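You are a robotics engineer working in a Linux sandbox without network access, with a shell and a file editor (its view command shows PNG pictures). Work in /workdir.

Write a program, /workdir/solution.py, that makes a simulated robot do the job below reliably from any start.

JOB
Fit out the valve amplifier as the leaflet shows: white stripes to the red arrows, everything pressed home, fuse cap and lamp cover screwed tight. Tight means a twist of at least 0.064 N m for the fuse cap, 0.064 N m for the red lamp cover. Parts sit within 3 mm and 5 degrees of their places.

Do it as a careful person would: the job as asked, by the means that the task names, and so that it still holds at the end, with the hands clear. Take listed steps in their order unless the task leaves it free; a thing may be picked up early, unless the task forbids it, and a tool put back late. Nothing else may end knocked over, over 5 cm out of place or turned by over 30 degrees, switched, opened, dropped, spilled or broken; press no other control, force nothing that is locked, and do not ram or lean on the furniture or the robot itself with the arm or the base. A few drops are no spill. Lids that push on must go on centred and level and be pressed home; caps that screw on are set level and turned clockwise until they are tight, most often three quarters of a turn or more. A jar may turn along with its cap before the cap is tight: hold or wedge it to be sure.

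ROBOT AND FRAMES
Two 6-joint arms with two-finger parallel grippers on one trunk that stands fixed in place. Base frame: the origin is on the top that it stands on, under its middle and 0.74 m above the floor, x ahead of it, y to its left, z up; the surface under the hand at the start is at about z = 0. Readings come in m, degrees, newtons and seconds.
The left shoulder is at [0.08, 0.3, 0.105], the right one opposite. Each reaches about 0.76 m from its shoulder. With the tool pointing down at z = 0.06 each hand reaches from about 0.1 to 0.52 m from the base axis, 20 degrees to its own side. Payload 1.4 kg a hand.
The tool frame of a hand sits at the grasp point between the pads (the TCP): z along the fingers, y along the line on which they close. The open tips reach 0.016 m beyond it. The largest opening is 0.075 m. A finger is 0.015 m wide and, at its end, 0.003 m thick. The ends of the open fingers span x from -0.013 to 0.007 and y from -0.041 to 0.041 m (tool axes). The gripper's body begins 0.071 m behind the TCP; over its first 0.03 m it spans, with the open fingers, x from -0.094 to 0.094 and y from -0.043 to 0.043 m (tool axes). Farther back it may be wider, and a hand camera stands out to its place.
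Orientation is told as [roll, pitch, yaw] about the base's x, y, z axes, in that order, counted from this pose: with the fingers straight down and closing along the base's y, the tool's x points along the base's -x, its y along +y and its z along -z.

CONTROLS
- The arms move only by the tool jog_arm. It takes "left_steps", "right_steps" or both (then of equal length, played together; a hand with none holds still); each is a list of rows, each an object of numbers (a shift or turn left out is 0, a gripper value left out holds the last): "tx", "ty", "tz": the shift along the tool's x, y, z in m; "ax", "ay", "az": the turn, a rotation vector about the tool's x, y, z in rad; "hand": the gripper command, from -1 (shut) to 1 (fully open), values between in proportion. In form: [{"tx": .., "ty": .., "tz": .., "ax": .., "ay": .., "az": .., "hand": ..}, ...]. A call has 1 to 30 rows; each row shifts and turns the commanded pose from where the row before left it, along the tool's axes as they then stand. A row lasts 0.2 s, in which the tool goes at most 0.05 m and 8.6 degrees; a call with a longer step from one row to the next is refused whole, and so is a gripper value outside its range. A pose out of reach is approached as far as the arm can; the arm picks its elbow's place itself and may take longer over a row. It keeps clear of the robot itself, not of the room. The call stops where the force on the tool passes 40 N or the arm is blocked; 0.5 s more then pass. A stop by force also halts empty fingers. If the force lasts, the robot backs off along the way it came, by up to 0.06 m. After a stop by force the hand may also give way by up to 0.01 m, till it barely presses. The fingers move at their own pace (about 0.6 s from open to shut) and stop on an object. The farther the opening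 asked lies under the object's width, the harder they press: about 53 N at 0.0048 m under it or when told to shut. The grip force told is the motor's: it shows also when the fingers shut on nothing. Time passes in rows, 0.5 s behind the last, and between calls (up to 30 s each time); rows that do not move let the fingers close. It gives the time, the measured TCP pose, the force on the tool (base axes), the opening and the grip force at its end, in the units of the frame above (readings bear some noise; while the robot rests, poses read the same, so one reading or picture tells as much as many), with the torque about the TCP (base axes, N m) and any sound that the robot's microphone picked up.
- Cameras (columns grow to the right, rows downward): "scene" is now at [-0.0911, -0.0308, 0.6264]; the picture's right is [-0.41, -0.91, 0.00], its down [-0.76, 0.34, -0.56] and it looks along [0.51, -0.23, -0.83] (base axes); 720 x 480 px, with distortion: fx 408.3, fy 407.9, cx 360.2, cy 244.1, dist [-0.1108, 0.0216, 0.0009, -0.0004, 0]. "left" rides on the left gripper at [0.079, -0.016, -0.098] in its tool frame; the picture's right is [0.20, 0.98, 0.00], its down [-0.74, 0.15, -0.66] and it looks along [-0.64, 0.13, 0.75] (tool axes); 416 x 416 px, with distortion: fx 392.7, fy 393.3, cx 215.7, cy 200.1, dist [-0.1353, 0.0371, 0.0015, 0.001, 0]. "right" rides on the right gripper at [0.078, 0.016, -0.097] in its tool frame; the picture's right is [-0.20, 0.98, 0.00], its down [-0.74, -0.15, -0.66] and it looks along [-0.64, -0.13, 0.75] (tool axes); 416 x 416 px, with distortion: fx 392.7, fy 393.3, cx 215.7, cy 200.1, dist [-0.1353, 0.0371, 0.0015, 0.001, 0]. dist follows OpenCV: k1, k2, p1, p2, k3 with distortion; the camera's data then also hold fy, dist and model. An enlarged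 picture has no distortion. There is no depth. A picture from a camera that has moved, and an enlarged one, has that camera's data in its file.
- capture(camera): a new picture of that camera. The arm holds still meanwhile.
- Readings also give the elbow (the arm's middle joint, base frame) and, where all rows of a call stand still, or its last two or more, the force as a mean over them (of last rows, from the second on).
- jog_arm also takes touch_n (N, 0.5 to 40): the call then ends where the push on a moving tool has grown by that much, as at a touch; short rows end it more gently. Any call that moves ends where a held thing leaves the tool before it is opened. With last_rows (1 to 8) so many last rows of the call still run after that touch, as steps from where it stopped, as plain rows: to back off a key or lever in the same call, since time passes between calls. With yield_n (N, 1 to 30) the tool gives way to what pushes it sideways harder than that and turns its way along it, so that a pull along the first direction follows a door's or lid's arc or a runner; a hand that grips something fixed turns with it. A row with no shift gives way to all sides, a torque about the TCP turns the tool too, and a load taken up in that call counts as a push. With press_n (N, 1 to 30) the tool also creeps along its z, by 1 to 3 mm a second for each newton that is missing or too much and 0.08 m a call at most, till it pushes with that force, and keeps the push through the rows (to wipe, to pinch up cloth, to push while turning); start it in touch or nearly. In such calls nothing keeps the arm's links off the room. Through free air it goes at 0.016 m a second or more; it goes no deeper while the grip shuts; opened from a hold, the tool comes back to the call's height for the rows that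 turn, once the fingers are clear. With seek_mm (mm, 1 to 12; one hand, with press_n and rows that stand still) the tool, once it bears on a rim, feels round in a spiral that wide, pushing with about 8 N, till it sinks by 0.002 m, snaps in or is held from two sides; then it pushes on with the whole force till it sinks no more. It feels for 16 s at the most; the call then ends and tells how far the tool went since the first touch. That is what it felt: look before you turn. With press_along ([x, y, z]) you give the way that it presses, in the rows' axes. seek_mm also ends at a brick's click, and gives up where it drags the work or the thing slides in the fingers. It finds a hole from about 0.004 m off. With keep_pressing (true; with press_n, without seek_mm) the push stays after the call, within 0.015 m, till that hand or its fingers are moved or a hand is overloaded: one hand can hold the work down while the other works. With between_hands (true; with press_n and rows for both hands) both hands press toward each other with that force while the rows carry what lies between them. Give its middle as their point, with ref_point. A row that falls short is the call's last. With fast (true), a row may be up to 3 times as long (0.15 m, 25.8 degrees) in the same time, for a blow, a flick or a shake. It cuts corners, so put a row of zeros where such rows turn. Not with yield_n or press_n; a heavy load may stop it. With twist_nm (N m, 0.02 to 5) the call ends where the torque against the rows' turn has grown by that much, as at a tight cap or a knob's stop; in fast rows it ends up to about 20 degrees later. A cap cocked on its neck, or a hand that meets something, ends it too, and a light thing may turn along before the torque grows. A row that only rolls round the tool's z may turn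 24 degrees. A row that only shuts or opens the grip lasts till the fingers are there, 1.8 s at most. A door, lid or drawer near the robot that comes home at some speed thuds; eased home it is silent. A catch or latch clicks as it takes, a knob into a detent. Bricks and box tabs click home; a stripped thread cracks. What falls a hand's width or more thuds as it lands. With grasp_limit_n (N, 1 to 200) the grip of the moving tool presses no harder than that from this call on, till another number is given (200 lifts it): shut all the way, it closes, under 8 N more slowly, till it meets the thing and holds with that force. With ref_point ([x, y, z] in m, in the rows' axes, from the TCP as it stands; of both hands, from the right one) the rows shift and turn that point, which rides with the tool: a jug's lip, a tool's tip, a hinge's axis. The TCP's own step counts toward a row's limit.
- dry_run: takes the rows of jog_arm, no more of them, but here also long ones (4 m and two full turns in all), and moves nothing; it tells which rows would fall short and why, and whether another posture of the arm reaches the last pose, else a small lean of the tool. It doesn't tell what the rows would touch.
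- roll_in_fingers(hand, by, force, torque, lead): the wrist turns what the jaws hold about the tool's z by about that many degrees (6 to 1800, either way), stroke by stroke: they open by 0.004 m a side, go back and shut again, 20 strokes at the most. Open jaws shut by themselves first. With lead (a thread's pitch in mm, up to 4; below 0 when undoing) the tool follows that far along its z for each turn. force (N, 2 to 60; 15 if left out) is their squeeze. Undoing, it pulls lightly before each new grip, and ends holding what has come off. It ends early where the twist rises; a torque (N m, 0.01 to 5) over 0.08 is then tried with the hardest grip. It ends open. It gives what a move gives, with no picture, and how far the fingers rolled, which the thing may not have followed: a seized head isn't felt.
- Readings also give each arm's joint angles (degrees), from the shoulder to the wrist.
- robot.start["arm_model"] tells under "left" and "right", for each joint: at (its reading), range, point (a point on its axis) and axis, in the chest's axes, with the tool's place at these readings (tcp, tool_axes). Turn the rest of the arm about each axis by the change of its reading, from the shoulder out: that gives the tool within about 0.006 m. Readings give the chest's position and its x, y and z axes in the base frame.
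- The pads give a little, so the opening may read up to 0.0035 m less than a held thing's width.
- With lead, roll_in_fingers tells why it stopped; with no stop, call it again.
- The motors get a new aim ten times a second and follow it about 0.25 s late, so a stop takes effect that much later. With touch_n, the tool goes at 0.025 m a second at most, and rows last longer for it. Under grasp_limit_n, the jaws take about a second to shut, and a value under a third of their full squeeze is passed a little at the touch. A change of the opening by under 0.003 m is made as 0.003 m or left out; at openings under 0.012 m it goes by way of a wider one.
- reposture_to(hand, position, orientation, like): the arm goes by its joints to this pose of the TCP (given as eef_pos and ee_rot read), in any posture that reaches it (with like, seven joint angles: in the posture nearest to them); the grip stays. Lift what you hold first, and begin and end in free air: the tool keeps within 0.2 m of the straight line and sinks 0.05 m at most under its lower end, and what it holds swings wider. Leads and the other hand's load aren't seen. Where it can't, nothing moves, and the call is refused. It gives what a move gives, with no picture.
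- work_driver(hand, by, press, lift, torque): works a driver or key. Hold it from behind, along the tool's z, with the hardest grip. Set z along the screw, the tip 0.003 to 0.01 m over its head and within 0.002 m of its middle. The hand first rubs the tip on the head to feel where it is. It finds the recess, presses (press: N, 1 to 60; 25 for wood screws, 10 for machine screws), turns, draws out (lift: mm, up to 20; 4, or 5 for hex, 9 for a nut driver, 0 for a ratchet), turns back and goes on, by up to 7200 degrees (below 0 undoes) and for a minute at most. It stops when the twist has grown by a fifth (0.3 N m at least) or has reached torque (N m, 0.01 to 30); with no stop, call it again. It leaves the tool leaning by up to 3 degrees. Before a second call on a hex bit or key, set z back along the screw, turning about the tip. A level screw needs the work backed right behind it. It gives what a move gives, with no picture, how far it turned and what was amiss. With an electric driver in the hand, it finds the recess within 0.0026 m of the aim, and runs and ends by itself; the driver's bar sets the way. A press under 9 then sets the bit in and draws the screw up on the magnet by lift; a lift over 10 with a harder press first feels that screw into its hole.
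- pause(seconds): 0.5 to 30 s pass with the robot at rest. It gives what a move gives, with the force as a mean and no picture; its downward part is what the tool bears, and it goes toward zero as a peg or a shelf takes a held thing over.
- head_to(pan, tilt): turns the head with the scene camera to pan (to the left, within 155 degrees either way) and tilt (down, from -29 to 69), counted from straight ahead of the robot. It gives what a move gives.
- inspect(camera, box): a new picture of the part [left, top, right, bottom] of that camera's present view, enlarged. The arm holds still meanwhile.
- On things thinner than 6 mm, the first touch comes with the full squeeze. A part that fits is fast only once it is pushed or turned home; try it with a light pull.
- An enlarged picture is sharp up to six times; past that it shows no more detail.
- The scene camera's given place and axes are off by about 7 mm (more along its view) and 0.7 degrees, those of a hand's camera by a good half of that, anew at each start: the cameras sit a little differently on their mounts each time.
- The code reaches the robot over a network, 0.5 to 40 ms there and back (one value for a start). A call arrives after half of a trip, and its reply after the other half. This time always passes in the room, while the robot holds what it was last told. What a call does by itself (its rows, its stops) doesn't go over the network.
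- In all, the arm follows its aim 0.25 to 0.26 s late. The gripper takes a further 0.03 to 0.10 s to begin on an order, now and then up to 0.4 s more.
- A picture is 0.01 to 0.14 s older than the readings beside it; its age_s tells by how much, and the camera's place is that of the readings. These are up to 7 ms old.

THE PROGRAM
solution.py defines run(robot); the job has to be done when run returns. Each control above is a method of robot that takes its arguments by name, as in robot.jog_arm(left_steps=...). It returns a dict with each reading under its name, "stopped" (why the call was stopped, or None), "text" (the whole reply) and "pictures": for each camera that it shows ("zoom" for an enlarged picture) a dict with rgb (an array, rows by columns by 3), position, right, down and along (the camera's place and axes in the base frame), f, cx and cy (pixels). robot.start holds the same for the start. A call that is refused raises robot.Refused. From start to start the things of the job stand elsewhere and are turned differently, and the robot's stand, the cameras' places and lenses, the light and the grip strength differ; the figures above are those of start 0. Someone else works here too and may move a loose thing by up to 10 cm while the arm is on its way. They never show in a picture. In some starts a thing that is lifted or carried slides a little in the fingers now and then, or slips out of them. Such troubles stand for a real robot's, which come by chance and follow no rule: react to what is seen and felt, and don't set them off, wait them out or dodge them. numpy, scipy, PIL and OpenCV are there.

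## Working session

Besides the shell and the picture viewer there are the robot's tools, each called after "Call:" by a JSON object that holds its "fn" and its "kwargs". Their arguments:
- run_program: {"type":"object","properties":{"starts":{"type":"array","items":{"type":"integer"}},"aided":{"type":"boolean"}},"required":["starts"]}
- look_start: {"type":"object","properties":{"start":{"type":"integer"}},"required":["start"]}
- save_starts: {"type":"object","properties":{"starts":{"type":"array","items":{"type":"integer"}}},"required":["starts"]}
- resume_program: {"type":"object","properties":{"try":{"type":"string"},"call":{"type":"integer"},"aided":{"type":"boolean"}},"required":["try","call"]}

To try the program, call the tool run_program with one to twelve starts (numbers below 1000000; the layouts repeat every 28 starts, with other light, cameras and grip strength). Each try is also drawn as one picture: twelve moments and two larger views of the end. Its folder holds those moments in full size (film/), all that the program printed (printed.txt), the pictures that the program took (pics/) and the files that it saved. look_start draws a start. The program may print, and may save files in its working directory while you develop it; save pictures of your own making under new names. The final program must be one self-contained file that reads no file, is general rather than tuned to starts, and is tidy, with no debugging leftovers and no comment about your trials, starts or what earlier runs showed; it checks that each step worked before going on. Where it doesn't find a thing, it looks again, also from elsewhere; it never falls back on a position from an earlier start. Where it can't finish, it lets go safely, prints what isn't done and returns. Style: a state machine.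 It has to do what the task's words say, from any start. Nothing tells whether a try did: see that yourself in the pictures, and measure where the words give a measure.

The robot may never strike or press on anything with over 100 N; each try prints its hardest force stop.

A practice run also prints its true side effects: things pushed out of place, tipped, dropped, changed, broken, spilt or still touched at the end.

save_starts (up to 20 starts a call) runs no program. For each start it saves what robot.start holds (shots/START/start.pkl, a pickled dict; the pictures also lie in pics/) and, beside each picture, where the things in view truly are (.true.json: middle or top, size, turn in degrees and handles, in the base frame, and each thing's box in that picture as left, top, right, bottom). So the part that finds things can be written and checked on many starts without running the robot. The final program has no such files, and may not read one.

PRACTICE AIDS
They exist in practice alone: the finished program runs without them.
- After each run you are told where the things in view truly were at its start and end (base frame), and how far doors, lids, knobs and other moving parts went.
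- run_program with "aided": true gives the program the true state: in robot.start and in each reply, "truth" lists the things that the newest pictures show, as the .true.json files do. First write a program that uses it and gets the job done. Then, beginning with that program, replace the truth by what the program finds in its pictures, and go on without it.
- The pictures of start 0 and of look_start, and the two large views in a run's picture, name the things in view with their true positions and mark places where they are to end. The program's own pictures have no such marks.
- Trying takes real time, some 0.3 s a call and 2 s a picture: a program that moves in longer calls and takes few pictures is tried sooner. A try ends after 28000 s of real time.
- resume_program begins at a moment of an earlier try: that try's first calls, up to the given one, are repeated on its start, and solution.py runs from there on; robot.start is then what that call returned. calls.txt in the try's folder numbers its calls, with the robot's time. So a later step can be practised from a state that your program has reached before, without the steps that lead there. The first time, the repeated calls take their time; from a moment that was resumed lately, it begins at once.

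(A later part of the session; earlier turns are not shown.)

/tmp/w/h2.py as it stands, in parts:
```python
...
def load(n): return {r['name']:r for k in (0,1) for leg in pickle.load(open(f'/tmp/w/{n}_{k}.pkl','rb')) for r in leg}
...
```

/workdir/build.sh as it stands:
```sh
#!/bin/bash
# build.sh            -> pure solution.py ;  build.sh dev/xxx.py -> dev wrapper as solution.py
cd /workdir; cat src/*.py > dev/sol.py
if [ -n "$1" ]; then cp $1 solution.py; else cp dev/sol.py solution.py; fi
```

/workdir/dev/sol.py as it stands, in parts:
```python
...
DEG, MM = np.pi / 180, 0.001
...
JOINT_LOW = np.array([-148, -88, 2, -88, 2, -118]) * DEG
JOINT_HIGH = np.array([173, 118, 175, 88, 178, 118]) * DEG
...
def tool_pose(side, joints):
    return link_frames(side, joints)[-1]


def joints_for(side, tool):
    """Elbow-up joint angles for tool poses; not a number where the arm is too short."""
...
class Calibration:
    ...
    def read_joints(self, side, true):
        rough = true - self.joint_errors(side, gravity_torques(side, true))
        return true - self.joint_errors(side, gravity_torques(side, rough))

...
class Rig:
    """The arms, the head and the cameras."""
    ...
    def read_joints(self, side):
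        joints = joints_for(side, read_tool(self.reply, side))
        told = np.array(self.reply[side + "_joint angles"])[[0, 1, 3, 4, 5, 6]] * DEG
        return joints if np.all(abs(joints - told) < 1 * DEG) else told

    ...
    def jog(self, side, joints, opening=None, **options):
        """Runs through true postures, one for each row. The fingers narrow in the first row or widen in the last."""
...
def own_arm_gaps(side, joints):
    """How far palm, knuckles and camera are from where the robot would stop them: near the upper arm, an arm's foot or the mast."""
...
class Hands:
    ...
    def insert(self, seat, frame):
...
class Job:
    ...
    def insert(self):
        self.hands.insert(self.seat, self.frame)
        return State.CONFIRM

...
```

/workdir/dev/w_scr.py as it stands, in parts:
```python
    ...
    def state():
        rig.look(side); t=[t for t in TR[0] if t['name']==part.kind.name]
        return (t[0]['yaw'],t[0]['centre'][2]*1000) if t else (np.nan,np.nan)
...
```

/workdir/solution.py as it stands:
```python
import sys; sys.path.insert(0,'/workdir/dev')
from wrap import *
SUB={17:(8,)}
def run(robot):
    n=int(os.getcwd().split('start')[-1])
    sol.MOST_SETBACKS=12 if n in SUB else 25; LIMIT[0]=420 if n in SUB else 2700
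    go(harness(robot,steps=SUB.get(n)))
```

View /tmp/a.png

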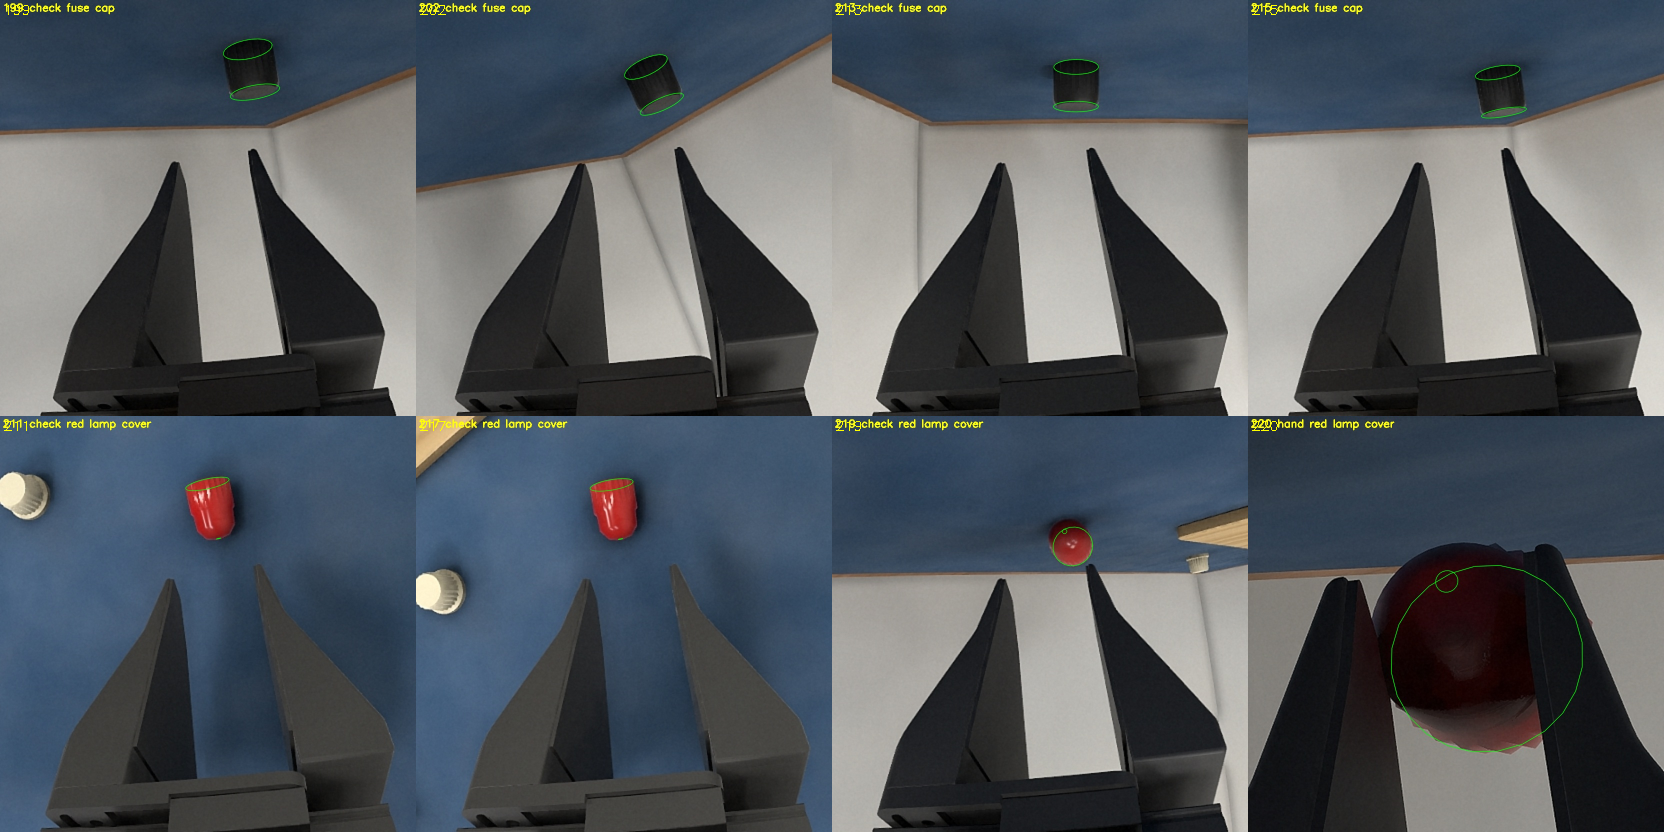

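```bash
cd /workdir; awk '($1>=140 && $1<=176) || ($1>=625 && $1<=770)' runs/034_start0/log.txt | cut -c1-200
```

```text
 142 search cpu 0.5 [('blue capacitor', 1)] unseen 134
 142 search cpu 0.0 [('blue capacitor', 1)] unseen 134
 142 choose cpu 3.3 === short valve at [145.7 123.2  15. ] stands 0 may_seat 0 cost 9.4 right
 147    check #1 q 0.62 moved [0.9 4.  0.1] stripe 0 or 1 
 153    check #2 q 0.82 moved [-1.2  1.5  0.9] stripe 0 or 1 
 153    level 2.2 -> [-0.2 -0.1 -1. ]
 155    check #3 q 0.00 moved [0. 0. 0.] stripe 0 or 1 
 155 approach cpu 2.2 
 159 TROUBLE in grasp : the fingers did not close on the short valve
 161 recover cpu 0.0 
 161 search cpu 0.0 [('blue capacitor', 1)] unseen 134
 161 choose cpu 1.6 === tall valve at [-191.5  325.2   14.8] stands 0 may_seat 1 cost 3.5 right
 167    check #4 q 0.49 moved [-3.5 -1.7  2.6] stripe 0 or 1 
 171    check #5 q 0.50 moved [-0.6  1.1  2.3] stripe 0 or 1 
 171    level 1.9 -> [-0.2 -0.3 -0.4]
 171 approach cpu 1.5 
 174    take w 29.8 miss [-0.2  0.2 -0.6] F [0.7 0.1 1.7] g 52.9
 175    inhand #6 q 0.41 reg 0 stripe 0 d [0.7 0.2 0.1] [-0.4  0.  -0. ] foot [-159.7  355.6   50.1] 
 175 grasp cpu 0.4 
 626    check #66 q 0.53 moved [ 0.8 -0.5  0.1] stripe 1 or 1 
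 626    level 0.4 -> [-0.  -0.  -0.1]
 626 approach cpu 6.3 
 632    take w 26.4 miss [-2.8 -0.3  3.4] F [ 0.8 -0.2  0.6] g 52.8
 633    inhand #67 q 0.45 reg 0 stripe 0 d [-10.6   2.9   1.7] [ 2.5 11.2  0.2] foot [123.5  93.7  36.8] 
 633 grasp cpu 0.4 
 637    rack right n 5 True el 56 d [-2.9  0.6] 0.0 cam moved [ 0.3 -2.1 -0.8] [-0.5 -0.1  0. ]
 639 carry cpu 0.9 -> hole [-73.8 257.    8. ] toolz [ 86.4 -21.  -45.7]
 639    inhand #68 q 0.33 reg 0 stripe 0 d [ 0.4  0.1 -0.1] [-0.   0.4 -0. ] foot [-113.8  271.9   39.6] 
 639    rack right n 5 True el 65 d [0.2 0.3] 0.4 cam moved [ 0.8 -1.8 -0.3] [-0.4 -0.1 -0.1]
 640    inhand #69 q 0.37 reg 0 stripe 0 d [-0.   0.1 -0.1] [ 0.  -0.1 -0. ] foot [-78.7 258.8  37.4] 
 640    rack right n 5 True el 66 d [ 0.1 -0.2] -0.0 cam moved [-0.3 -0.5 -0.3] [-0.4 -0.1  0.2]
 645    hover miss [ 1.5 -0.   0.8]
 650    push 4.0 foot [-73.4 258.8  22.7] F [ 1.1 -1.   3.7]
 650    slide [-0.1 -1.   0. ] -> False foot [-73.4 258.8  22.7] aim [-76.1 257.1   8. ]
 650    inhand #70 q 0.35 reg 0 stripe 0 d [-0.3 -0.3 -2.7] [ 0.  -0.3 -0. ] foot [-73. 259.  20.] 
 650    rack right n 5 True el 64 d [-0.8 -0.3] -0.1 cam moved [ 0.4 -1.  -0.1] [-0.4 -0.1  0. ]
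 654    hover miss [-1.  -0.2 -0.4]
 660    push 4.0 foot [-73.9 262.7  20.2] F [0.7 0.4 3.1]
 660    slide [ 0.1  1.  -0. ] -> False foot [-73.9 262.7  20.2] aim [-77.1 257.1   8. ]
 660    inhand #71 q 0.39 reg 0 stripe 0 d [-1.7 -0.3 -0.2] [-0.1  1.6 -0. ] foot [-72.3 262.4  20. ] 
 660    rack right n 5 True el 65 d [-0.9  1. ] 0.2 cam moved [ 0.7 -1.7 -0.5] [-0.4 -0.  -0.1]
 663    hover miss [-1.4  1.  -0. ]
 668    push 4.0 foot [-72.6 256.8  19.5] F [ 2.3 -6.2  5. ]
 668    slide [-0.1 -1.   0. ] -> False foot [-72.6 256.8  19.5] aim [-74.  257.2   8. ]
 668    inhand #72 q 0.41 reg 0 stripe 0 d [-0.3 -0.   0.5] [-0.   0.2 -0. ] foot [-72.3 256.7  20. ] 
 668    rack right n 5 True el 66 d [-0.8 -1.1] 0.4 cam moved [-0.  -0.7 -0.7] [-0.3  0.   0. ]
 671    hover miss [-1.8 -1.  -2.8]
 676    push 4.0 foot [-80.9 262.   24. ] F [ 1.3 -3.   3.8]
 676    slide [ 0.1  1.  -0. ] -> False foot [-80.9 262.   24. ] aim [-82.3 256.6   8. ]
 676    inhand #73 q 0.41 reg 0 stripe 0 d [-0.9 -0.5 -3. ] [-0.   0.1 -0. ] foot [-79.8 262.2  21. ] 
 676    rack right n 4 True el 66 d [-0.3 -0.6] -0.3 cam moved [0.  0.1 0.3] [-0.1 -0.1  0.1]
 682    hover miss [-0.1  1.1 -0.2]
 687    push 4.0 foot [-78.5 246.1  21.2] F [ 0.1 -0.8  3.3]
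 687    slide [-0.1 -1.   0. ] -> False foot [-78.5 246.1  21.2] aim [-78.8 255.8   8. ]
 687    inhand #74 q 0.38 reg 0 stripe 0 d [-0.1 -0.1 -1.2] [ 0.  -0.5 -0. ] foot [-78.4 246.1  20. ] 
 687    rack right n 5 True el 67 d [ 0.3 -0.3] 0.0 cam moved [-0.2 -0.7 -0.4] [-0.4 -0.   0.1]
 687 TROUBLE in set_down : the short valve does not go in
 689 recover cpu 0.0 
 690    rack right n 4 True el 56 d [ 0.9 -2.5] -0.5 cam moved [-0.5 -1.1 -1.2] [-0.5  0.   0.1]
 691 carry cpu 0.4 -> hole [-73.8 257.    8. ] toolz [ 87.9   3.3 -47.6]
 691    inhand #75 q 0.33 reg 0 stripe 0 d [-1.1 -0.2  0.1] [-0.   0.6 -0. ] foot [-76.  257.8  40.5] 
 691    rack right n 3 True el 66 d [-0.2  0.3] 0.1 cam moved [ 0.9 -1.9 -0.9] [-0.2  0.1 -0.2]
 695    hover miss [-0.4 -0.2 -2.6]
 700    push 4.0 foot [-79.1 244.6  19.5] F [1.  0.1 5. ]
 700    slide [-0.1 -1.   0. ] -> False foot [-79.1 244.6  19.5] aim [-77.9 253.9   8. ]
 700    inhand #76 q 0.37 reg 0 stripe 0 d [0.  0.1 0.5] [-0.   0.1 -0. ] foot [-79.1 244.6  20. ] 
 700    rack right n 4 True el 67 d [-0.5  0.2] 0.1 cam moved [ 0.4 -1.4 -0.2] [-0.4 -0.1 -0. ]
 703    hover miss [-1.7 -0.8 -2.1]
 708    push 4.0 foot [-76.9 261.2  20.7] F [-0.3  4.5  3.8]
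 708    slide [ 0.1  1.  -0. ] -> False foot [-76.9 261.2  20.7] aim [-78.4 253.9   8. ]
 708    inhand #77 q 0.35 reg 0 stripe 0 d [-0.5 -0.1 -0.7] [-0.   0.3 -0. ] foot [-76.5 261.2  20. ] 
 708    rack right n 4 True el 66 d [-0.3  0.3] 0.1 cam moved [ 0.4 -1.5 -0.4] [-0.4 -0.1 -0. ]
 713    hover miss [ 0.2 -0.5 -0.4]
 718    push 4.0 foot [-75.9 244.1  19.4] F [0.6 0.1 3.2]
 718    slide [-0.1 -1.   0. ] -> False foot [-75.9 244.1  19.4] aim [-74.8 253.5   8. ]
 718    inhand #78 q 0.35 reg 0 stripe 0 d [-0.4  0.2  0.6] [ 0.  -0.1 -0. ] foot [-75.4 243.9  20. ] 
 718    rack right n 4 True el 67 d [0.6 0.4] -0.2 cam moved [-0.  -0.7 -0.2] [-0.2 -0.1  0. ]
 722    hover miss [-0.6 -1.3 -2.2]
 727    push 4.0 foot [-78.8 260.9  20.8] F [ 1.4 -1.1  4.3]
 727    slide [ 0.1  1.  -0. ] -> False foot [-78.8 260.9  20.8] aim [-82.  255.2   8. ]
 727    inhand #79 q 0.35 reg 0 stripe 0 d [ 1.2 -0.1 -0.8] [ 0.  -0.5 -0. ] foot [-80.  261.1  20. ] 
 727    rack right n 4 True el 67 d [-0.9 -0.4] 0.1 cam moved [ 0.1 -1.2 -0.9] [-0.4  0.   0. ]
 730    hover miss [-1.9  0.8 -2.7]
 735    push 4.0 foot [-77.9 244.7  19.7] F [0.5 0.8 3.8]
 735    slide [-0.1 -1.   0. ] -> False foot [-77.9 244.7  19.7] aim [-79.  254.2   8. ]
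 735    inhand #80 q 0.32 reg 0 stripe 0 d [-0.7  0.1  0.3] [-0.   0.2 -0. ] foot [-77.2 244.6  20. ] 
 735    rack right n 4 True el 67 d [0.7 0.2] -0.1 cam moved [-0.2 -0.5 -0.3] [-0.2 -0.1  0.1]
 735 TROUBLE in set_down : the short valve does not go in
 737 recover cpu 0.0 
 745 carry cpu 2.7 -> lay [-213.5 -341.4   14.8] toolz [ 41.5 -27.8 -86.6]
 745    inhand #81 q 0.31 reg 0 stripe 0 d [-0.5 -0.1 -0. ] [-0.1  0.9 -0. ] foot [-216.  -342.1   36.4] 
 750 set_down cpu 0.4 
 750 choose cpu 3.8 === short valve at [-246.5 -322.5   14.1] stands 0 may_seat 1 cost 2.4 right
 757    check #82 q 0.53 moved [3.7 4.9 1.1] stripe 0 or 1 
 764    check #83 q 0.52 moved [-3.3  0.5  1.2] stripe 0 or 1 
 764    level 2.5 -> [-0.1  0.2 -0.4]
 764 approach cpu 1.2 
 768    take w 26.0 miss [-1.5 -1.9  2.1] F [-0.9 -1.1  1.4] g 53.2
 769    inhand #84 q 0.59 reg 0 stripe 0 d [-0.7  0.6 -0.9] [0.7 0.3 0. ] foot [-228.8 -324.2   44.4] 
 769 grasp cpu 0.5 
```

```bash
cd /workdir; awk '($1>=1190 && $1<=1300) || ($1>=1352 && $1<=1425)|| ($1>=1478 && $1<=1605)' runs/034_start0/log.txt | grep -v -E "cpu [0-9.]+ $" | cut -c1-170
```

```text
1191    check #138 q 0.67 moved [-2.9  2.4  2.7] stripe 0 or 1 
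1191    level 2.7 -> [-0.  -0.1 -0.2]
1195    take w 33.4 miss [-0.4  0.1  1.6] F [ 0.  -0.5  1.3] g 52.8
1196    inhand #139 q 0.60 reg 0 stripe 1 d [0.  0.2 0.4] [ 0.1 -0.2 -0. ] foot [-167.3  247.7   34.5] 
1200 carry cpu 0.1 -> SEAT [ -2. 136.  55.] toolz [ 25.4  14.1 -95.7]
1200    inhand #140 q 0.66 reg 0 stripe 1 d [ 0.3 -0.5 -0.1] [-0. -0.  0.] foot [ -4.  133.1 137.7] 
1201    inhand #141 q 0.68 reg 0 stripe 1 d [0.1 0.1 0.1] [ 0. -0. -0.] foot [ -2.6 134.  135.3] 
1207    hover miss [-1.1 -0.4  1.6]
1218    hover miss [ 0.9 -0.8  0.3]
1226    hover miss [-0.1 -1.3 -1.5]
1228    stir 4.9 from [ -2.  136.3  59.3] F [1.9 1.2 7.3]
1235    push 8.0 foot [ -2.8 135.2  56. ] F [1.  1.9 5.8]
1235    lower -> True foot [ -2.8 135.2  56. ] aim [ -2. 136.  55.]
1236    push 9.0 foot [ -2.8 135.2  55.9] F [1.  1.9 7.4]
1238    push 18.0 foot [ -3.2 134.5  54.8] F [ 0.6  2.1 15.1]
1239    ! jog_arm heard: pop
1239    push 23.0 foot [ -3.9 134.2  54.3] F [ 1.7  2.2 19.8]
1239 TROUBLE in insert : the valve shield has loosened what is under it
1241    ! jog_arm heard: snap
1244 carry cpu 0.1 -> SEAT [ -2. 136.  55.] toolz [ 24.  -14.3 -96. ]
1244    inhand #142 q 0.64 reg 8 stripe 1 d [-0.1 -0.2  0. ] [ 0.  -0.1 -0. ] foot [ -3.1 130.4 135.2] 
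1245    inhand #143 q 0.64 reg 14 stripe 1 d [ 0.1  0.  -0.1] [-0.   0.1 -0. ] foot [ -2.8 133.8 135.1] 
1251    hover miss [-0.   1.  -0.3]
1262    hover miss [-0.6  0.5 -0. ]
1272    hover miss [ 0.7 -1.2 -1.2]
1274    stir 4.9 from [ -2.9 136.   59.1] F [ 0.9 -0.5  5.1]
1281    push 8.0 foot [ -1.9 135.1  56.3] F [0.  0.7 5.9]
1281    lower -> True foot [ -1.9 135.1  56.3] aim [ -2. 136.  55.]
1282    push 9.0 foot [ -2.  135.3  56.2] F [2.5 1.2 8.9]
1284    push 18.0 foot [ -2.1 134.6  55.1] F [ 3.4  1.9 16.8]
1285    ! jog_arm heard: snap
1285    push 23.0 foot [ -3.  134.7  54.2] F [ 2.2  2.  19.3]
1289    CONFIRM #144 valve shield q 0.62 d [-0.3  0.5  1.2] tilt 0.0  
1289 choose cpu 2.1 === valve shield at [ 136.3 -292.9   26.9] stands 0 may_seat 1 cost 3.5 right
1295    check #145 q 0.71 moved [-2.2 -1.1 -0.7] stripe 0 or 1 
1297    check #146 q 0.73 moved [ 1.2  1.5 -0.7] stripe 0 or 1 
1297    level -0.5 -> [ 0.  -0.   0.1]
1354    take w 33.2 miss [-0.2 -0.5  1.4] F [1.  1.1 1.4] g 52.9
1355    inhand #156 q 0.58 reg 0 stripe 1 d [-1.1  0.3 -0.1] [0.4 0.1 0. ] foot [-168.4  250.3   34.1] 
1360 carry cpu 0.3 -> SEAT [-2. 74. 55.] toolz [ 28.5  -0.1 -95.8]
1360    inhand #157 q 0.60 reg 0 stripe 1 d [-0. -0.  0.] [-0.1  0.  -0. ] foot [ -3.4  71.4 135.1] 
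1366    hover miss [-1.3  1.1 -0.2]
1376    hover miss [-0.2 -0.4  1.5]
1384    hover miss [ 0.   0.2 -0.4]
1386    stir 4.9 from [-3.2 75.1 58.7] F [2.4 0.4 9. ]
1393    push 8.0 foot [-2.6 72.7 55.9] F [1.6 1.1 5.5]
1393    lower -> True foot [-2.6 72.7 55.9] aim [-2. 74. 55.]
1394    push 9.0 foot [-2.6 72.5 55.8] F [1.9 1.6 7.7]
1396    push 18.0 foot [-3.1 73.1 54.9] F [ 1.6  1.  15.2]
1397    ! jog_arm heard: snap
1397    push 23.0 foot [-4.1 72.  53.8] F [ 1.3  1.6 20.4]
1400    ! jog_arm heard: pop
1400    CONFIRM #158 valve shield q 0.58 d [0.5 0.1 1.5] tilt 0.1  
1403    CONFIRM #159 valve shield q 0.54 d [0.1 0.6 0.9] tilt 0.7  
1408    hover miss [-0.4 -0.2 -1.6]
1411    push 9 foot [ -4.2  73.2 125.6] F [-1.   0.2  6.5]
1412    push 18 foot [ -4.2  72.3 124.5] F [ 1.7  1.5 17.1]
1414    ! jog_arm heard: snap
1414    push 25 foot [ -2.8  73.3 123.2] F [ 1.1  2.7 21.7]
1416    CONFIRM #160 valve shield q 0.59 d [-1.2  0.6  0.4] tilt 0.2  
1416 choose cpu 1.1 === valve shield at [   5.7 -428.5   21.8] stands 0 may_seat 1 cost 3.8 right
1422    check #161 q 0.77 moved [ 0.3 -0.8 -2.3] stripe 0 or 1 
1425    check #162 q 0.66 moved [-1.2  0.3  1.4] stripe 0 or 1 
1425    level 3.4 -> [-0.1  0.2 -0.7]
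1480    take w 34.2 miss [0.1 1.5 2.9] F [-0.3  0.4  0.4] g 52.9
1481    inhand #172 q 0.60 reg 0 stripe 1 d [0.6 0.7 0.8] [ 0.7 -0.4 -0. ] foot [-169.1  249.3   33.1] 
1486 carry cpu 0.3 -> SEAT [-2. 12. 55.] toolz [ 27.8  -6.3 -95.9]
1486    inhand #173 q 0.58 reg 0 stripe 1 d [ 0.5  0.2 -0.3] [ 0.  -0.1 -0. ] foot [ -5.8   9.9 134.6] 
1487    inhand #174 q 0.59 reg 0 stripe 1 d [-0.2 -0.4  0.1] [0.1 0.1 0. ] foot [ -3.7   9.3 133.8] 
1491    hover miss [ 0.3 -0.5 -0.8]
1502    hover miss [-0.1 -1.  -0.9]
1510    hover miss [ 0.1 -0.2  2.1]
1512    stir 4.9 from [-2.  13.  58.7] F [1.  1.4 6.5]
1520    push 8.0 foot [-2.3 10.2 56.1] F [2.4 2.5 7.4]
1520    lower -> True foot [-2.3 10.2 56.1] aim [-2. 12. 55.]
1521    ! jog_arm heard: pop
1521    push 9.0 foot [-2.1 10.4 56.1] F [0.  0.6 7.1]
1521 TROUBLE in insert : the valve shield has loosened what is under it
1523    ! jog_arm heard: snap
1526 carry cpu 0.1 -> SEAT [-2. 12. 55.] toolz [ 19.7  19.4 -96.1]
1526    inhand #175 q 0.64 reg 6 stripe 1 d [-0.6 -0.2  0.4] [-0.3  0.2 -0. ] foot [ -4.    5.7 134.7] 
1527    inhand #176 q 0.65 reg 0 stripe 1 d [ 0.4 -0.5 -0.3] [-0.1 -0.1  0. ] foot [ -2.8   8.9 133.5] 
1533    hover miss [0.4 0.6 0.7]
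1544    hover miss [-1.   1.  -1.4]
1552    hover miss [ 0.6 -0.3  2.4]
1554    stir 4.9 from [-2.2 11.5 56.2] F [ 1.9 -0.3  4.1]
1562    push 8.0 foot [-2.7 10.1 56. ] F [-0.6  1.7  5.4]
1562    lower -> True foot [-2.7 10.1 56. ] aim [-2. 12. 55.]
1563    push 9.0 foot [-2.7 10.  56. ] F [1.6 0.7 5.7]
1564    push 18.0 foot [-3.5 10.  54.9] F [ 1.   2.5 13.9]
1566    push 23.0 foot [-3.9 10.2 54. ] F [ 0.7  2.5 19.6]
1568    CONFIRM #177 valve shield q 0.61 d [0.3 0.1 1.5] tilt 0.3  
1571    CONFIRM #178 valve shield q 0.60 d [0.6 0.5 1.5] tilt 0.7  
1575    hover miss [-0.4 -0.9  2.3]
1577    push 9 foot [ -3.3   9.  125.6] F [1.2 0.5 7.6]
1578    push 18 foot [ -3.5   8.2 124.7] F [ 1.8  1.3 16.1]
1580    ! jog_arm heard: snap
1580    push 25 foot [ -2.   10.3 123.9] F [ 0.1  1.9 20.8]
1583    CONFIRM #179 valve shield q 0.63 d [-0.4 -0.2  0.8] tilt 0.3  
1583 choose cpu 0.3 === white fuse at [ -55.8 -253.3   23.7] stands 1 may_seat 1 cost 0.8 right
1586    check #180 q 0.78 moved [ 0.5 -1.7  0.3] stripe 0 or 1 
1589    check #181 q 0.76 moved [-1.3  1.5 -0.2] stripe 0 or 1 
1589    level -0.2 -> [ 0. -0.  0.]
1593 TROUBLE in grasp : the fingers did not close on the white fuse
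1595 search cpu 0.0 [] unseen 471
1595 choose cpu 0.3 === white fuse at [ -56.4 -253.4   23.8] stands 1 may_seat 1 cost 0.8 right
1597    check #182 q 0.74 moved [ 0.5 -0.2  0.2] stripe 0 or 1 
1599    check #183 q 0.74 moved [ 0.6  0.4 -0. ] stripe 0 or 1 
1599    level 0.0 -> [-0.  0. -0.]
1603    take w 4.8 miss [ 4.  -1.4 -2.7] F [0.2 1.5 0.5] g 53.5
1605    inhand #184 q 0.68 reg 0 stripe 1 d [0.7 0.8 0.5] [ 1.  -0.2 -0. ] foot [ -62.1 -253.6   32.2] 
```

```bash
cd /workdir; cat src/10_geometry.py | sed -n 90,198p; python - <<'E'
import pickle,sys,numpy as np
sys.path.insert(0,'dev')
from sol import *
np.set_printoptions(precision=1,suppress=True,linewidth=200)
for n in (199,202,211,217,219,183,181):
    d=pickle.load(open('runs/034_start0/m/%03d.pkl'%n,'rb')); j=d['joints']['right']
    print(n,d['kind'],j/DEG,tool_pose('right',j)[:3,3]*1000,d['frame'][:3,3]*1000, own_arm_gaps('right',j)*1000)
print(JOINT_LOW/DEG,JOINT_HIGH/DEG)
E
```

```text
def unit(vector):
    return vector / np.maximum(np.linalg.norm(vector, axis=-1, keepdims=True), 1e-12)


def wrap(angle):
    return (angle + np.pi) % (2 * np.pi) - np.pi


def heading(vector):
    return np.arctan2(vector[..., 1], vector[..., 0])


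def along_axis(axis, place, hint=UP):
    """A pose whose z is the axis and whose x lies toward the hint."""
    z = unit(np.asarray(axis, float))
    if abs(z @ unit(np.asarray(hint, float))) > 0.99:
        hint = np.eye(3)[np.argmin(abs(z))]
    x = unit(hint - z * (z @ hint))
    return pose(np.column_stack([x, np.cross(z, x), z]), place)


def circle(count):
    """Level unit vectors, evenly spread."""
    angles = np.arange(count) * 2 * np.pi / count
    return np.column_stack([np.cos(angles), np.sin(angles), 0 * angles])


def other_side(side):
    return "left" if side == "right" else "right"


def arm_root(side):
    return np.array([0.06, 0.3 * SIDES[side], 0.105])


def link_frames(side, joints):
    """Frames of the upper arm, forearm, wrist, wrist's end and tool."""
    sign, q = SIDES[side], np.moveaxis(np.asarray(joints), -1, 0)
    turn = axis_turn(2, -sign * q[0])
    place = arm_root(side) + turn[..., 0] * SHOULDER_OFFSET
    frames = []
    for bend, link in ((q[1], (0, 0, UPPER_ARM)), (q[2] - np.pi / 2, FOREARM), (q[3] - np.pi / 2, (0, 0, -WRIST_DROP))):
        turn = turn @ axis_turn(1, bend)
        frames.append(pose(turn, place))
        place = place + turn @ np.array(link)
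    turn = turn @ axis_turn(0, sign * (q[4] - np.pi / 2))
    frames.append(pose(turn, place))
    turn = turn @ axis_turn(2, sign * q[5])
    return frames + [pose(turn @ TOOL_DOWN, place + turn @ WRIST_TO_TCP)]


def tool_pose(side, joints):
    return link_frames(side, joints)[-1]


def joints_for(side, tool):
    """Elbow-up joint angles for tool poses; not a number where the arm is too short."""
    sign, turn = SIDES[side], tool[..., :3, :3] @ TOOL_DOWN
    wrist = tool[..., :3, 3] - turn @ WRIST_TO_TCP - arm_root(side)
    swing = heading(wrist)
    rest = axis_turn(2, -swing) @ turn
    pitch = np.arctan2(rest[..., 0, 2], rest[..., 2, 2])
    out = np.hypot(wrist[..., 0], wrist[..., 1]) - SHOULDER_OFFSET + WRIST_DROP * np.sin(pitch)
    up = wrist[..., 2] + WRIST_DROP * np.cos(pitch)
    fore = np.linalg.norm(FOREARM)
    cosine = (out ** 2 + up ** 2 - UPPER_ARM ** 2 - fore ** 2) / (2 * UPPER_ARM * fore)
    bend = np.arccos(np.where(abs(cosine) <= 1, cosine, np.nan))
    shoulder = np.arctan2(out, up) - np.arctan2(fore * np.sin(bend), UPPER_ARM + fore * cosine)
    elbow = bend + np.arctan2(FOREARM[2], FOREARM[0])
    return np.stack([-sign * swing, shoulder, elbow, pitch + np.pi - shoulder - elbow,
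                     np.pi / 2 - sign * np.arcsin(np.clip(rest[..., 1, 2], -1, 1)),
                     sign * np.arctan2(rest[..., 1, 0], rest[..., 1, 1])], -1)


def wrist_room(joints):
    """How far the wrist is from coming over the first joint's axis, where the arm loses its way."""
    q = np.moveaxis(np.asarray(joints), -1, 0)
    return (SHOULDER_OFFSET + UPPER_ARM * np.sin(q[1]) + FOREARM[0] * np.sin(q[1] + q[2]) - FOREARM[2] * np.cos(q[1] + q[2])
            + WRIST_DROP * np.sin(q[1] + q[2] + q[3]) - 0.04)


def joint_margin(joints):
    """How far a posture is from the joints' ends and from the stretched or sideways-locked arm."""
    low = np.maximum(JOINT_LOW, np.array([-148, -88, 30, -88, 12, -118]) * DEG)
    high = np.minimum(JOINT_HIGH, np.array([173, 118, 175, 88, 168, 118]) * DEG)
    return np.nan_to_num(np.minimum(joints - low, high - joints).min(-1), nan=-1.0)


def gravity_torques(side, joints):
    """Rough torque of the arm's own weight about each joint."""
    upper, fore, wrist, end, tool = link_frames(side, joints)
    places = [frame[:3, 3] for frame in (upper, fore, wrist, end)]
    masses = [(1.3, (places[0] + places[1]) / 2), (1.0, (places[1] + places[2]) / 2),
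              (0.8, (places[2] + places[3]) / 2), (0.75, places[3] + 0.07 * tool[:3, 2])]
    axes = [upper[:3, 1]] * 3 + [end[:3, 0] * SIDES[side]]
    torques = np.zeros(6)
    for k, (place, axis) in enumerate(zip(places, axes)):
        lever = sum(mass * (centre - place) for mass, centre in masses[k:])
        torques[k + 1] = 9.81 * (lever[0] * axis[1] - lever[1] * axis[0])
    return torques


def slopes(function, point, size=1e-5):
    """Value and Jacobian of a function, by differences."""
    value = function(point)
    return value, np.stack([(function(point + size * e) - value) / size for e in np.eye(len(point))], -1)

199 fuse cap [-31.4  57.3  45.7  29.9 103.1  12. ] [ 590.6 -658.    57.2] [ 618.4 -661.     0.4] [265.3]
202 fuse cap [-39.1  55.   51.5  26.1  76.1   5.7] [ 577.7 -663.6   53. ] [ 615.8 -659.5    1.4] [258.9]
211 red lamp cover [-104.2   24.3  107.    54.8   51.8   79.6] [ 112.9 -649.4   52.9] [ 168.2 -655.    13. ] [137.2]
217 red lamp cover [-100.6   11.2  125.4   32.6   51.8  106.1] [ 133.3 -647.7   53.7] [ 188.2 -664.8   12.6] [119.1]
219 red lamp cover [-90.1   3.1 128.1  17.6  51.5 -45.9] [ 138.  -648.4   45.5] [ 192.8 -673.    13.2] [109.8]
183 white fuse [-44.8  12.   99.3  62.8  84.9 -43.4] [ 274.7 -535.2   86. ] [ 291.4 -531.7    8. ] [145.]
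181 white fuse [ -43.9   10.7  100.7   69.4   82.8 -102.6] [ 279.4 -541.    86.2] [ 290.3 -531.9    7.8] [174.8]
[-148.  -88.    2.  -88.    2. -118.] [173. 118. 175.  88. 178. 118.]
```

```bash
cd /workdir; sed -n 60,260p src/20_calibration.py
```

```text
def sample(image, pixels):
    """Image values at an array of pixels, interpolated."""
    flat = pixels.reshape(-1, 2).astype(np.float32)
    width = 1024
    padded = np.pad(flat, ((0, width - len(flat) % width), (0, 0))).reshape(-1, width, 2)
    values = cv2.remap(image, padded, None, cv2.INTER_LINEAR, borderMode=cv2.BORDER_REPLICATE)
    return values.reshape((-1,) + image.shape[2:])[:len(flat)].reshape(pixels.shape[:-1] + image.shape[2:])


def level_grid(x_range, y_range, z, step):
    x, y = np.meshgrid(np.arange(*x_range, step), np.arange(*y_range, step), indexing="ij")
    return np.stack([x, y, np.full(x.shape, z)], -1)


def peak_of(scores):
    """Best score and its place between the cells, or None where that lies on the border."""
    i, j = np.unravel_index(np.argmax(scores), scores.shape)
    if not (0 < i < scores.shape[0] - 1 and 0 < j < scores.shape[1] - 1):
        return None
    place = []
    for k, (a, b, c) in ((i, scores[i - 1:i + 2, j]), (j, scores[i, j - 1:j + 2])):
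        place.append(k + 0.5 * (a - c) / min(a - 2 * b + c, -1e-9))
    return scores[i, j], np.array(place)


def pattern(half, step, ground, discs):
    """A square drawing of discs, each given as x, y, radius and shade."""
    cells = np.arange(-round(half / step), round(half / step) + 1) * step
    drawing = np.full((len(cells), len(cells)), ground, np.float32)
    for x, y, radius, shade in discs:
        cover = np.clip((radius - np.hypot(cells[:, None] - x, cells - y)) / (1.5 * step) + 0.5, 0, 1)
        drawing += (cover * (shade - drawing)).astype(np.float32)
    return drawing


def find_pattern(picture, grey, frame, centre, drawing, step, reach, least):
    """The pixel at which a flat pattern shows that is expected round a point of the frame."""
    cells = np.arange(-(len(drawing) // 2 + round(reach / step)), len(drawing) // 2 + round(reach / step) + 1) * step
    grid = np.stack(np.broadcast_arrays(cells[:, None], cells, 0.0), -1) + centre
    pixels = picture.project(apply(frame, grid))
    patch = sample(grey, pixels)
    found = peak_of(cv2.matchTemplate(patch, drawing, cv2.TM_CCOEFF_NORMED))
    if found is None or found[0] < least or patch.std() < 6:
        return None
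    pixel = picture.project(apply(frame, centre + np.append(found[1] - round(reach / step), 0) * step))
    return pixel if picture.holds(pixel, 0.6 * step * len(drawing) / 2 / picture.scale_at(apply(frame, centre))) else None


def chassis_marks(picture, chassis, screens, reach=None):
    """Points of the chassis and their pixels: whole sockets and dials within a reach, else single holes and dots."""
    grey = picture.rgb.min(2).astype(np.float32)
    if reach:
        step = 0.0006
        socket = pattern(0.019, step, 0.5, [(0, 0, 0.0158, 1), (0, 0, 0.0042, 0), (-0.004, 0, 0.002, 0)]
                         + [(x, y, 0.0014, 0.1) for x, y in PIN_HOLES])
        dial = cv2.GaussianBlur(pattern(0.019, step, 0, [(x, y, 0.0014, 1) for x, y in DIAL_DOTS]), (0, 0), 1)
        wanted = [((x, y, SOCKET_Z), socket, 0.7) for x, y in FRONT_SOCKETS + BACK_SOCKETS]
        wanted += [((x, y, DECK_Z), dial, 0.45) for x, y in SHAFTS]
    else:
        step, reach = 0.0003, 0.0018
        hole = cv2.GaussianBlur(pattern(0.0027, step, 1, [(0, 0, 0.0014, 0)]), (0, 0), 1)
        dot = cv2.GaussianBlur(pattern(0.003, step, 0, [(0, 0, 0.001, 1)]), (0, 0), 1.3)
        wanted = [((x + u, y + v, SOCKET_Z), hole, 0.8) for x, y in FRONT_SOCKETS + BACK_SOCKETS for u, v in PIN_HOLES]
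        wanted += [((x + u, y + v, DECK_Z), dot, 0.8) for x, y in SHAFTS for u, v in DIAL_DOTS]
    points, pixels = [], []
    eye, places = picture.frame[:3, 3], apply(chassis, [centre for centre, _, _ in wanted]) + 0.002 * UP
    shows = (unit(eye - places)[:, 2] > 0.2) & picture.holds(picture.project(places), 0) & ~screens.hide(eye, places)
    for centre, drawing, least in itertools.compress(wanted, shows):
        pixel = find_pattern(picture, grey, chassis, np.array(centre), drawing, step, reach, least)
        if pixel is not None:
            points.append(centre)
            pixels.append(pixel)
    return np.reshape(points, (-1, 3)), np.reshape(pixels, (-1, 2))


class Calibration:
    """A Kalman filter over the chassis' pose, the cameras' mounts and the errors of the joints.

    Each camera also has a passing error that is forgotten as its joints move on, so that
    the latest look at the chassis counts most while the arm stays near that posture.
    """

    PASSING = {"scene": np.array([3e-4] * 3 + [0.03 * DEG] * 3), "arm": np.array([0.1, 0.06, 0.06, 0.12, 0.14, 0.1]) * DEG}
    MOUNT_SPREAD = [0.003, 0.003, 0.008] + [0.35 * DEG] * 3

    def __init__(self, start):
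        blocks = {"chassis": ([0, 0, 0], [0.02, 0.02, 0.05]), "rack": ([0, 0, 0], [0, 0, 0]),
                  "scene mount": ([0] * 6, [0.005, 0.005, 0.015] + [0.6 * DEG] * 3),
                  "scene passing": ([0] * 6, self.PASSING["scene"])}
        self.nominal_mount, self.joints, self.play = {}, {}, {}
        for side in SIDES:
            blocks[side + " mount"] = ([0] * 6, self.MOUNT_SPREAD)
            blocks[side + " zero"] = ([0] * 6, np.array([0.7, 0.7, 0.7, 1.5, 1.5, 2.5]) * DEG)
            blocks[side + " flex"] = (np.array([0, 0.03, 0.03, 0.3, 0.3, 0]) * DEG, np.array([0, 0.05, 0.05, 0.3, 0.3, 0]) * DEG)
            blocks[side + " play"] = (np.array([0.12, 0.03, 0.02, 0.02, 0.05, 0.04]) * DEG,
                                      np.array([0.06, 0.02, 0.02, 0.04, 0.05, 0.05]) * DEG)
            blocks[side + " sag"] = (np.array([0, 0, 0, 0.11, 0.15, 0]) * DEG, np.array([0, 0, 0, 0.1, 0.1, 0]) * DEG)
            blocks[side + " passing"] = ([0] * 6, self.PASSING["arm"])
            tool = read_tool(start, side)
            self.nominal_mount[side] = inverse(tool) @ Picture(side, start["pictures"][side]).told
            self.joints[side], self.play[side] = joints_for(side, tool), np.zeros(6)
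        ends = np.cumsum([len(mean) for mean, _ in blocks.values()])
        self.at = {name: np.arange(end - len(blocks[name][0]), end) for name, end in zip(blocks, ends)}
        self.state = np.concatenate([mean for mean, _ in blocks.values()]).astype(float)
        self.covariance = np.diag(np.concatenate([spread for _, spread in blocks.values()]) ** 2 + 1e-14)

    @property
    def chassis(self):
        return flat_pose(*self.state[self.at["chassis"]])

    def forget(self, block, kept, spread):
        index = self.at[block]
        self.state[index] *= kept
        gain = np.ones(len(self.state))
        gain[index] = kept
        self.covariance *= np.outer(gain, gain)
        self.covariance[index, index] += (1 - np.square(kept)) * np.square(spread)

    def place_chassis(self, x, y, yaw):
        self.forget("chassis", 0.0, [0.015, 0.015, 0.04])
        self.state[self.at["chassis"]] = x, y, yaw

    def head_moved(self):
        self.forget("scene passing", 0.0, self.PASSING["scene"])

    def arm_moved(self, side, joints):
        change = joints - self.joints[side]
        self.joints[side] = joints
        self.play[side] = np.clip(self.play[side] - change / (0.15 * DEG), -1, 1)
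        self.forget(side + " passing", np.exp(-abs(change) / (12 * DEG)), self.PASSING["arm"])

    def joint_errors(self, side, torques, state=None):
        state = self.state if state is None else state
        zero, flex, play, sag, passing = (state[self.at[f"{side} {name}"]] for name in ("zero", "flex", "play", "sag", "passing"))
        return zero + flex * torques + play * self.play[side] + sag * np.tanh(torques / 0.1) + passing

    def true_joints(self, side, read):
        return read + self.joint_errors(side, gravity_torques(side, read))

    def read_joints(self, side, true):
        rough = true - self.joint_errors(side, gravity_torques(side, true))
        return true - self.joint_errors(side, gravity_torques(side, rough))

    def mount(self, side, state=None):
        state = self.state if state is None else state
        return self.nominal_mount[side] @ from_step(state[self.at[side + " mount"]])

    def camera_model(self, picture):
        """The camera's true pose as a function of the filter's state."""
        side = picture.camera
        if side == "scene":
            return lambda state: picture.told @ from_step(state[self.at["scene mount"]] + state[self.at["scene passing"]])
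        read = joints_for(side, picture.told @ inverse(self.nominal_mount[side]))
        torques = gravity_torques(side, read)
        return lambda state: tool_pose(side, read + self.joint_errors(side, torques, state)) @ self.mount(side, state)

    def locate(self, picture):
        picture.frame = self.camera_model(picture)(self.state)

    def fitted(self, picture, camera, points, pixels, noise):
        """State, covariance and pixel misses after taking in where points show; camera gives its pose among them for a state."""
        used = np.concatenate([index for name, index in self.at.items() if name.startswith((picture.camera, "chassis", "rack"))])
        state, weights = self.state.copy(), np.ones(len(points))
        for turn in range(4):
            frame = camera(state)
            if turn < 2:
                moves = np.zeros((6, len(state)))
                moves[:, used] = step_between(frame, np.array([camera(state + 1e-5 * e) for e in np.eye(len(state))[used]])).T / 1e-5
            expected, pixel_slopes = slopes(lambda step: picture.project(points, frame @ from_step(step)), np.zeros(6))
            misses = np.linalg.norm(pixels - expected, axis=1)
            if turn:
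                weights = 1 / (1 + (misses / (2.5 * noise)) ** 2) ** 2
            scale = (np.sqrt(weights) / noise)[:, None]
            rows, triangle = np.linalg.qr((pixel_slopes * scale[..., None]).reshape(-1, 6))
            measure = triangle @ moves
            gain = np.linalg.solve(measure @ self.covariance @ measure.T + np.eye(len(measure)), measure @ self.covariance).T
            state = self.state + gain @ (rows.T @ ((pixels - expected) * scale).ravel() + measure @ (state - self.state))
        covariance = self.covariance - gain @ measure @ self.covariance
        return state, (covariance + covariance.T) / 2, misses

    def take_in(self, picture, screens, reach=None):
        """Refines the calibration from a picture of the chassis; returns how many marks agree."""
        camera = self.camera_model(picture)

        def over_chassis(state):
            return inverse(flat_pose(*state[self.at["chassis"]])) @ camera(state)

        self.locate(picture)
        chassis, count = self.chassis, 0
        scale = picture.scale_at(chassis[:3, 3] + UP * DECK_Z)
        for search in ([reach, 0.004] if reach else []):
            points, pixels = chassis_marks(picture, chassis, screens, search)
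            if len(points) < 2:
                break
            state = self.fitted(picture, over_chassis, points, pixels, max(0.0008 / scale, 0.5))[0]
            picture.frame, chassis = camera(state), flat_pose(*state[self.at["chassis"]])
        points, pixels = chassis_marks(picture, chassis, screens)
        if len(points) >= 5:
            noise = max(0.00015 / scale, 0.35)
            state, covariance, misses = self.fitted(picture, over_chassis, points, pixels, noise)
```

```bash
cd /workdir; cp -r src bak/src_1650; cat > dev/w_fric.py <<'E'
import sys; sys.path.insert(0,'/workdir/dev')
from sol import *
import pickle
def run(robot):
    rig=Rig(robot); side='right'; rng=np.random.default_rng(0); out=[]
    rig.calibration.state[:]=0
    def go(q,n=1,**k):
        a0=rig.read_joints(side); c0=joints_for(side,rig.commanded[side])
        rig.jog(side,np.linspace(c0,q,n+1)[1:],**k)
        out.append((c0,a0,joints_for(side,rig.commanded[side]),rig.read_joints(side),n))
    for P in ([-104,10,100,55,52,80],[-60,45,45,30,103,12],[-80,0,95,60,85,-43]):
        P=np.array(P)*DEG
        go(np.array([-80,0,80,60,85,0])*DEG,8,fast=True); go(P,8,fast=True)
        q=P.copy()
        for k in range(30):
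            q=q+rng.choice([-1,1],6)*rng.choice([0,.15,.3,.6,1,2],6)*DEG-.2*(q-P)
            go(q,1+k%2)
    pickle.dump(out,open('fric.pkl','wb'))
E
./build.sh dev/w_fric.py; head -5 solution.py
```

```text
import sys; sys.path.insert(0,'/workdir/dev')
from sol import *
import pickle
def run(robot):
    rig=Rig(robot); side='right'; rng=np.random.default_rng(0); out=[]
```

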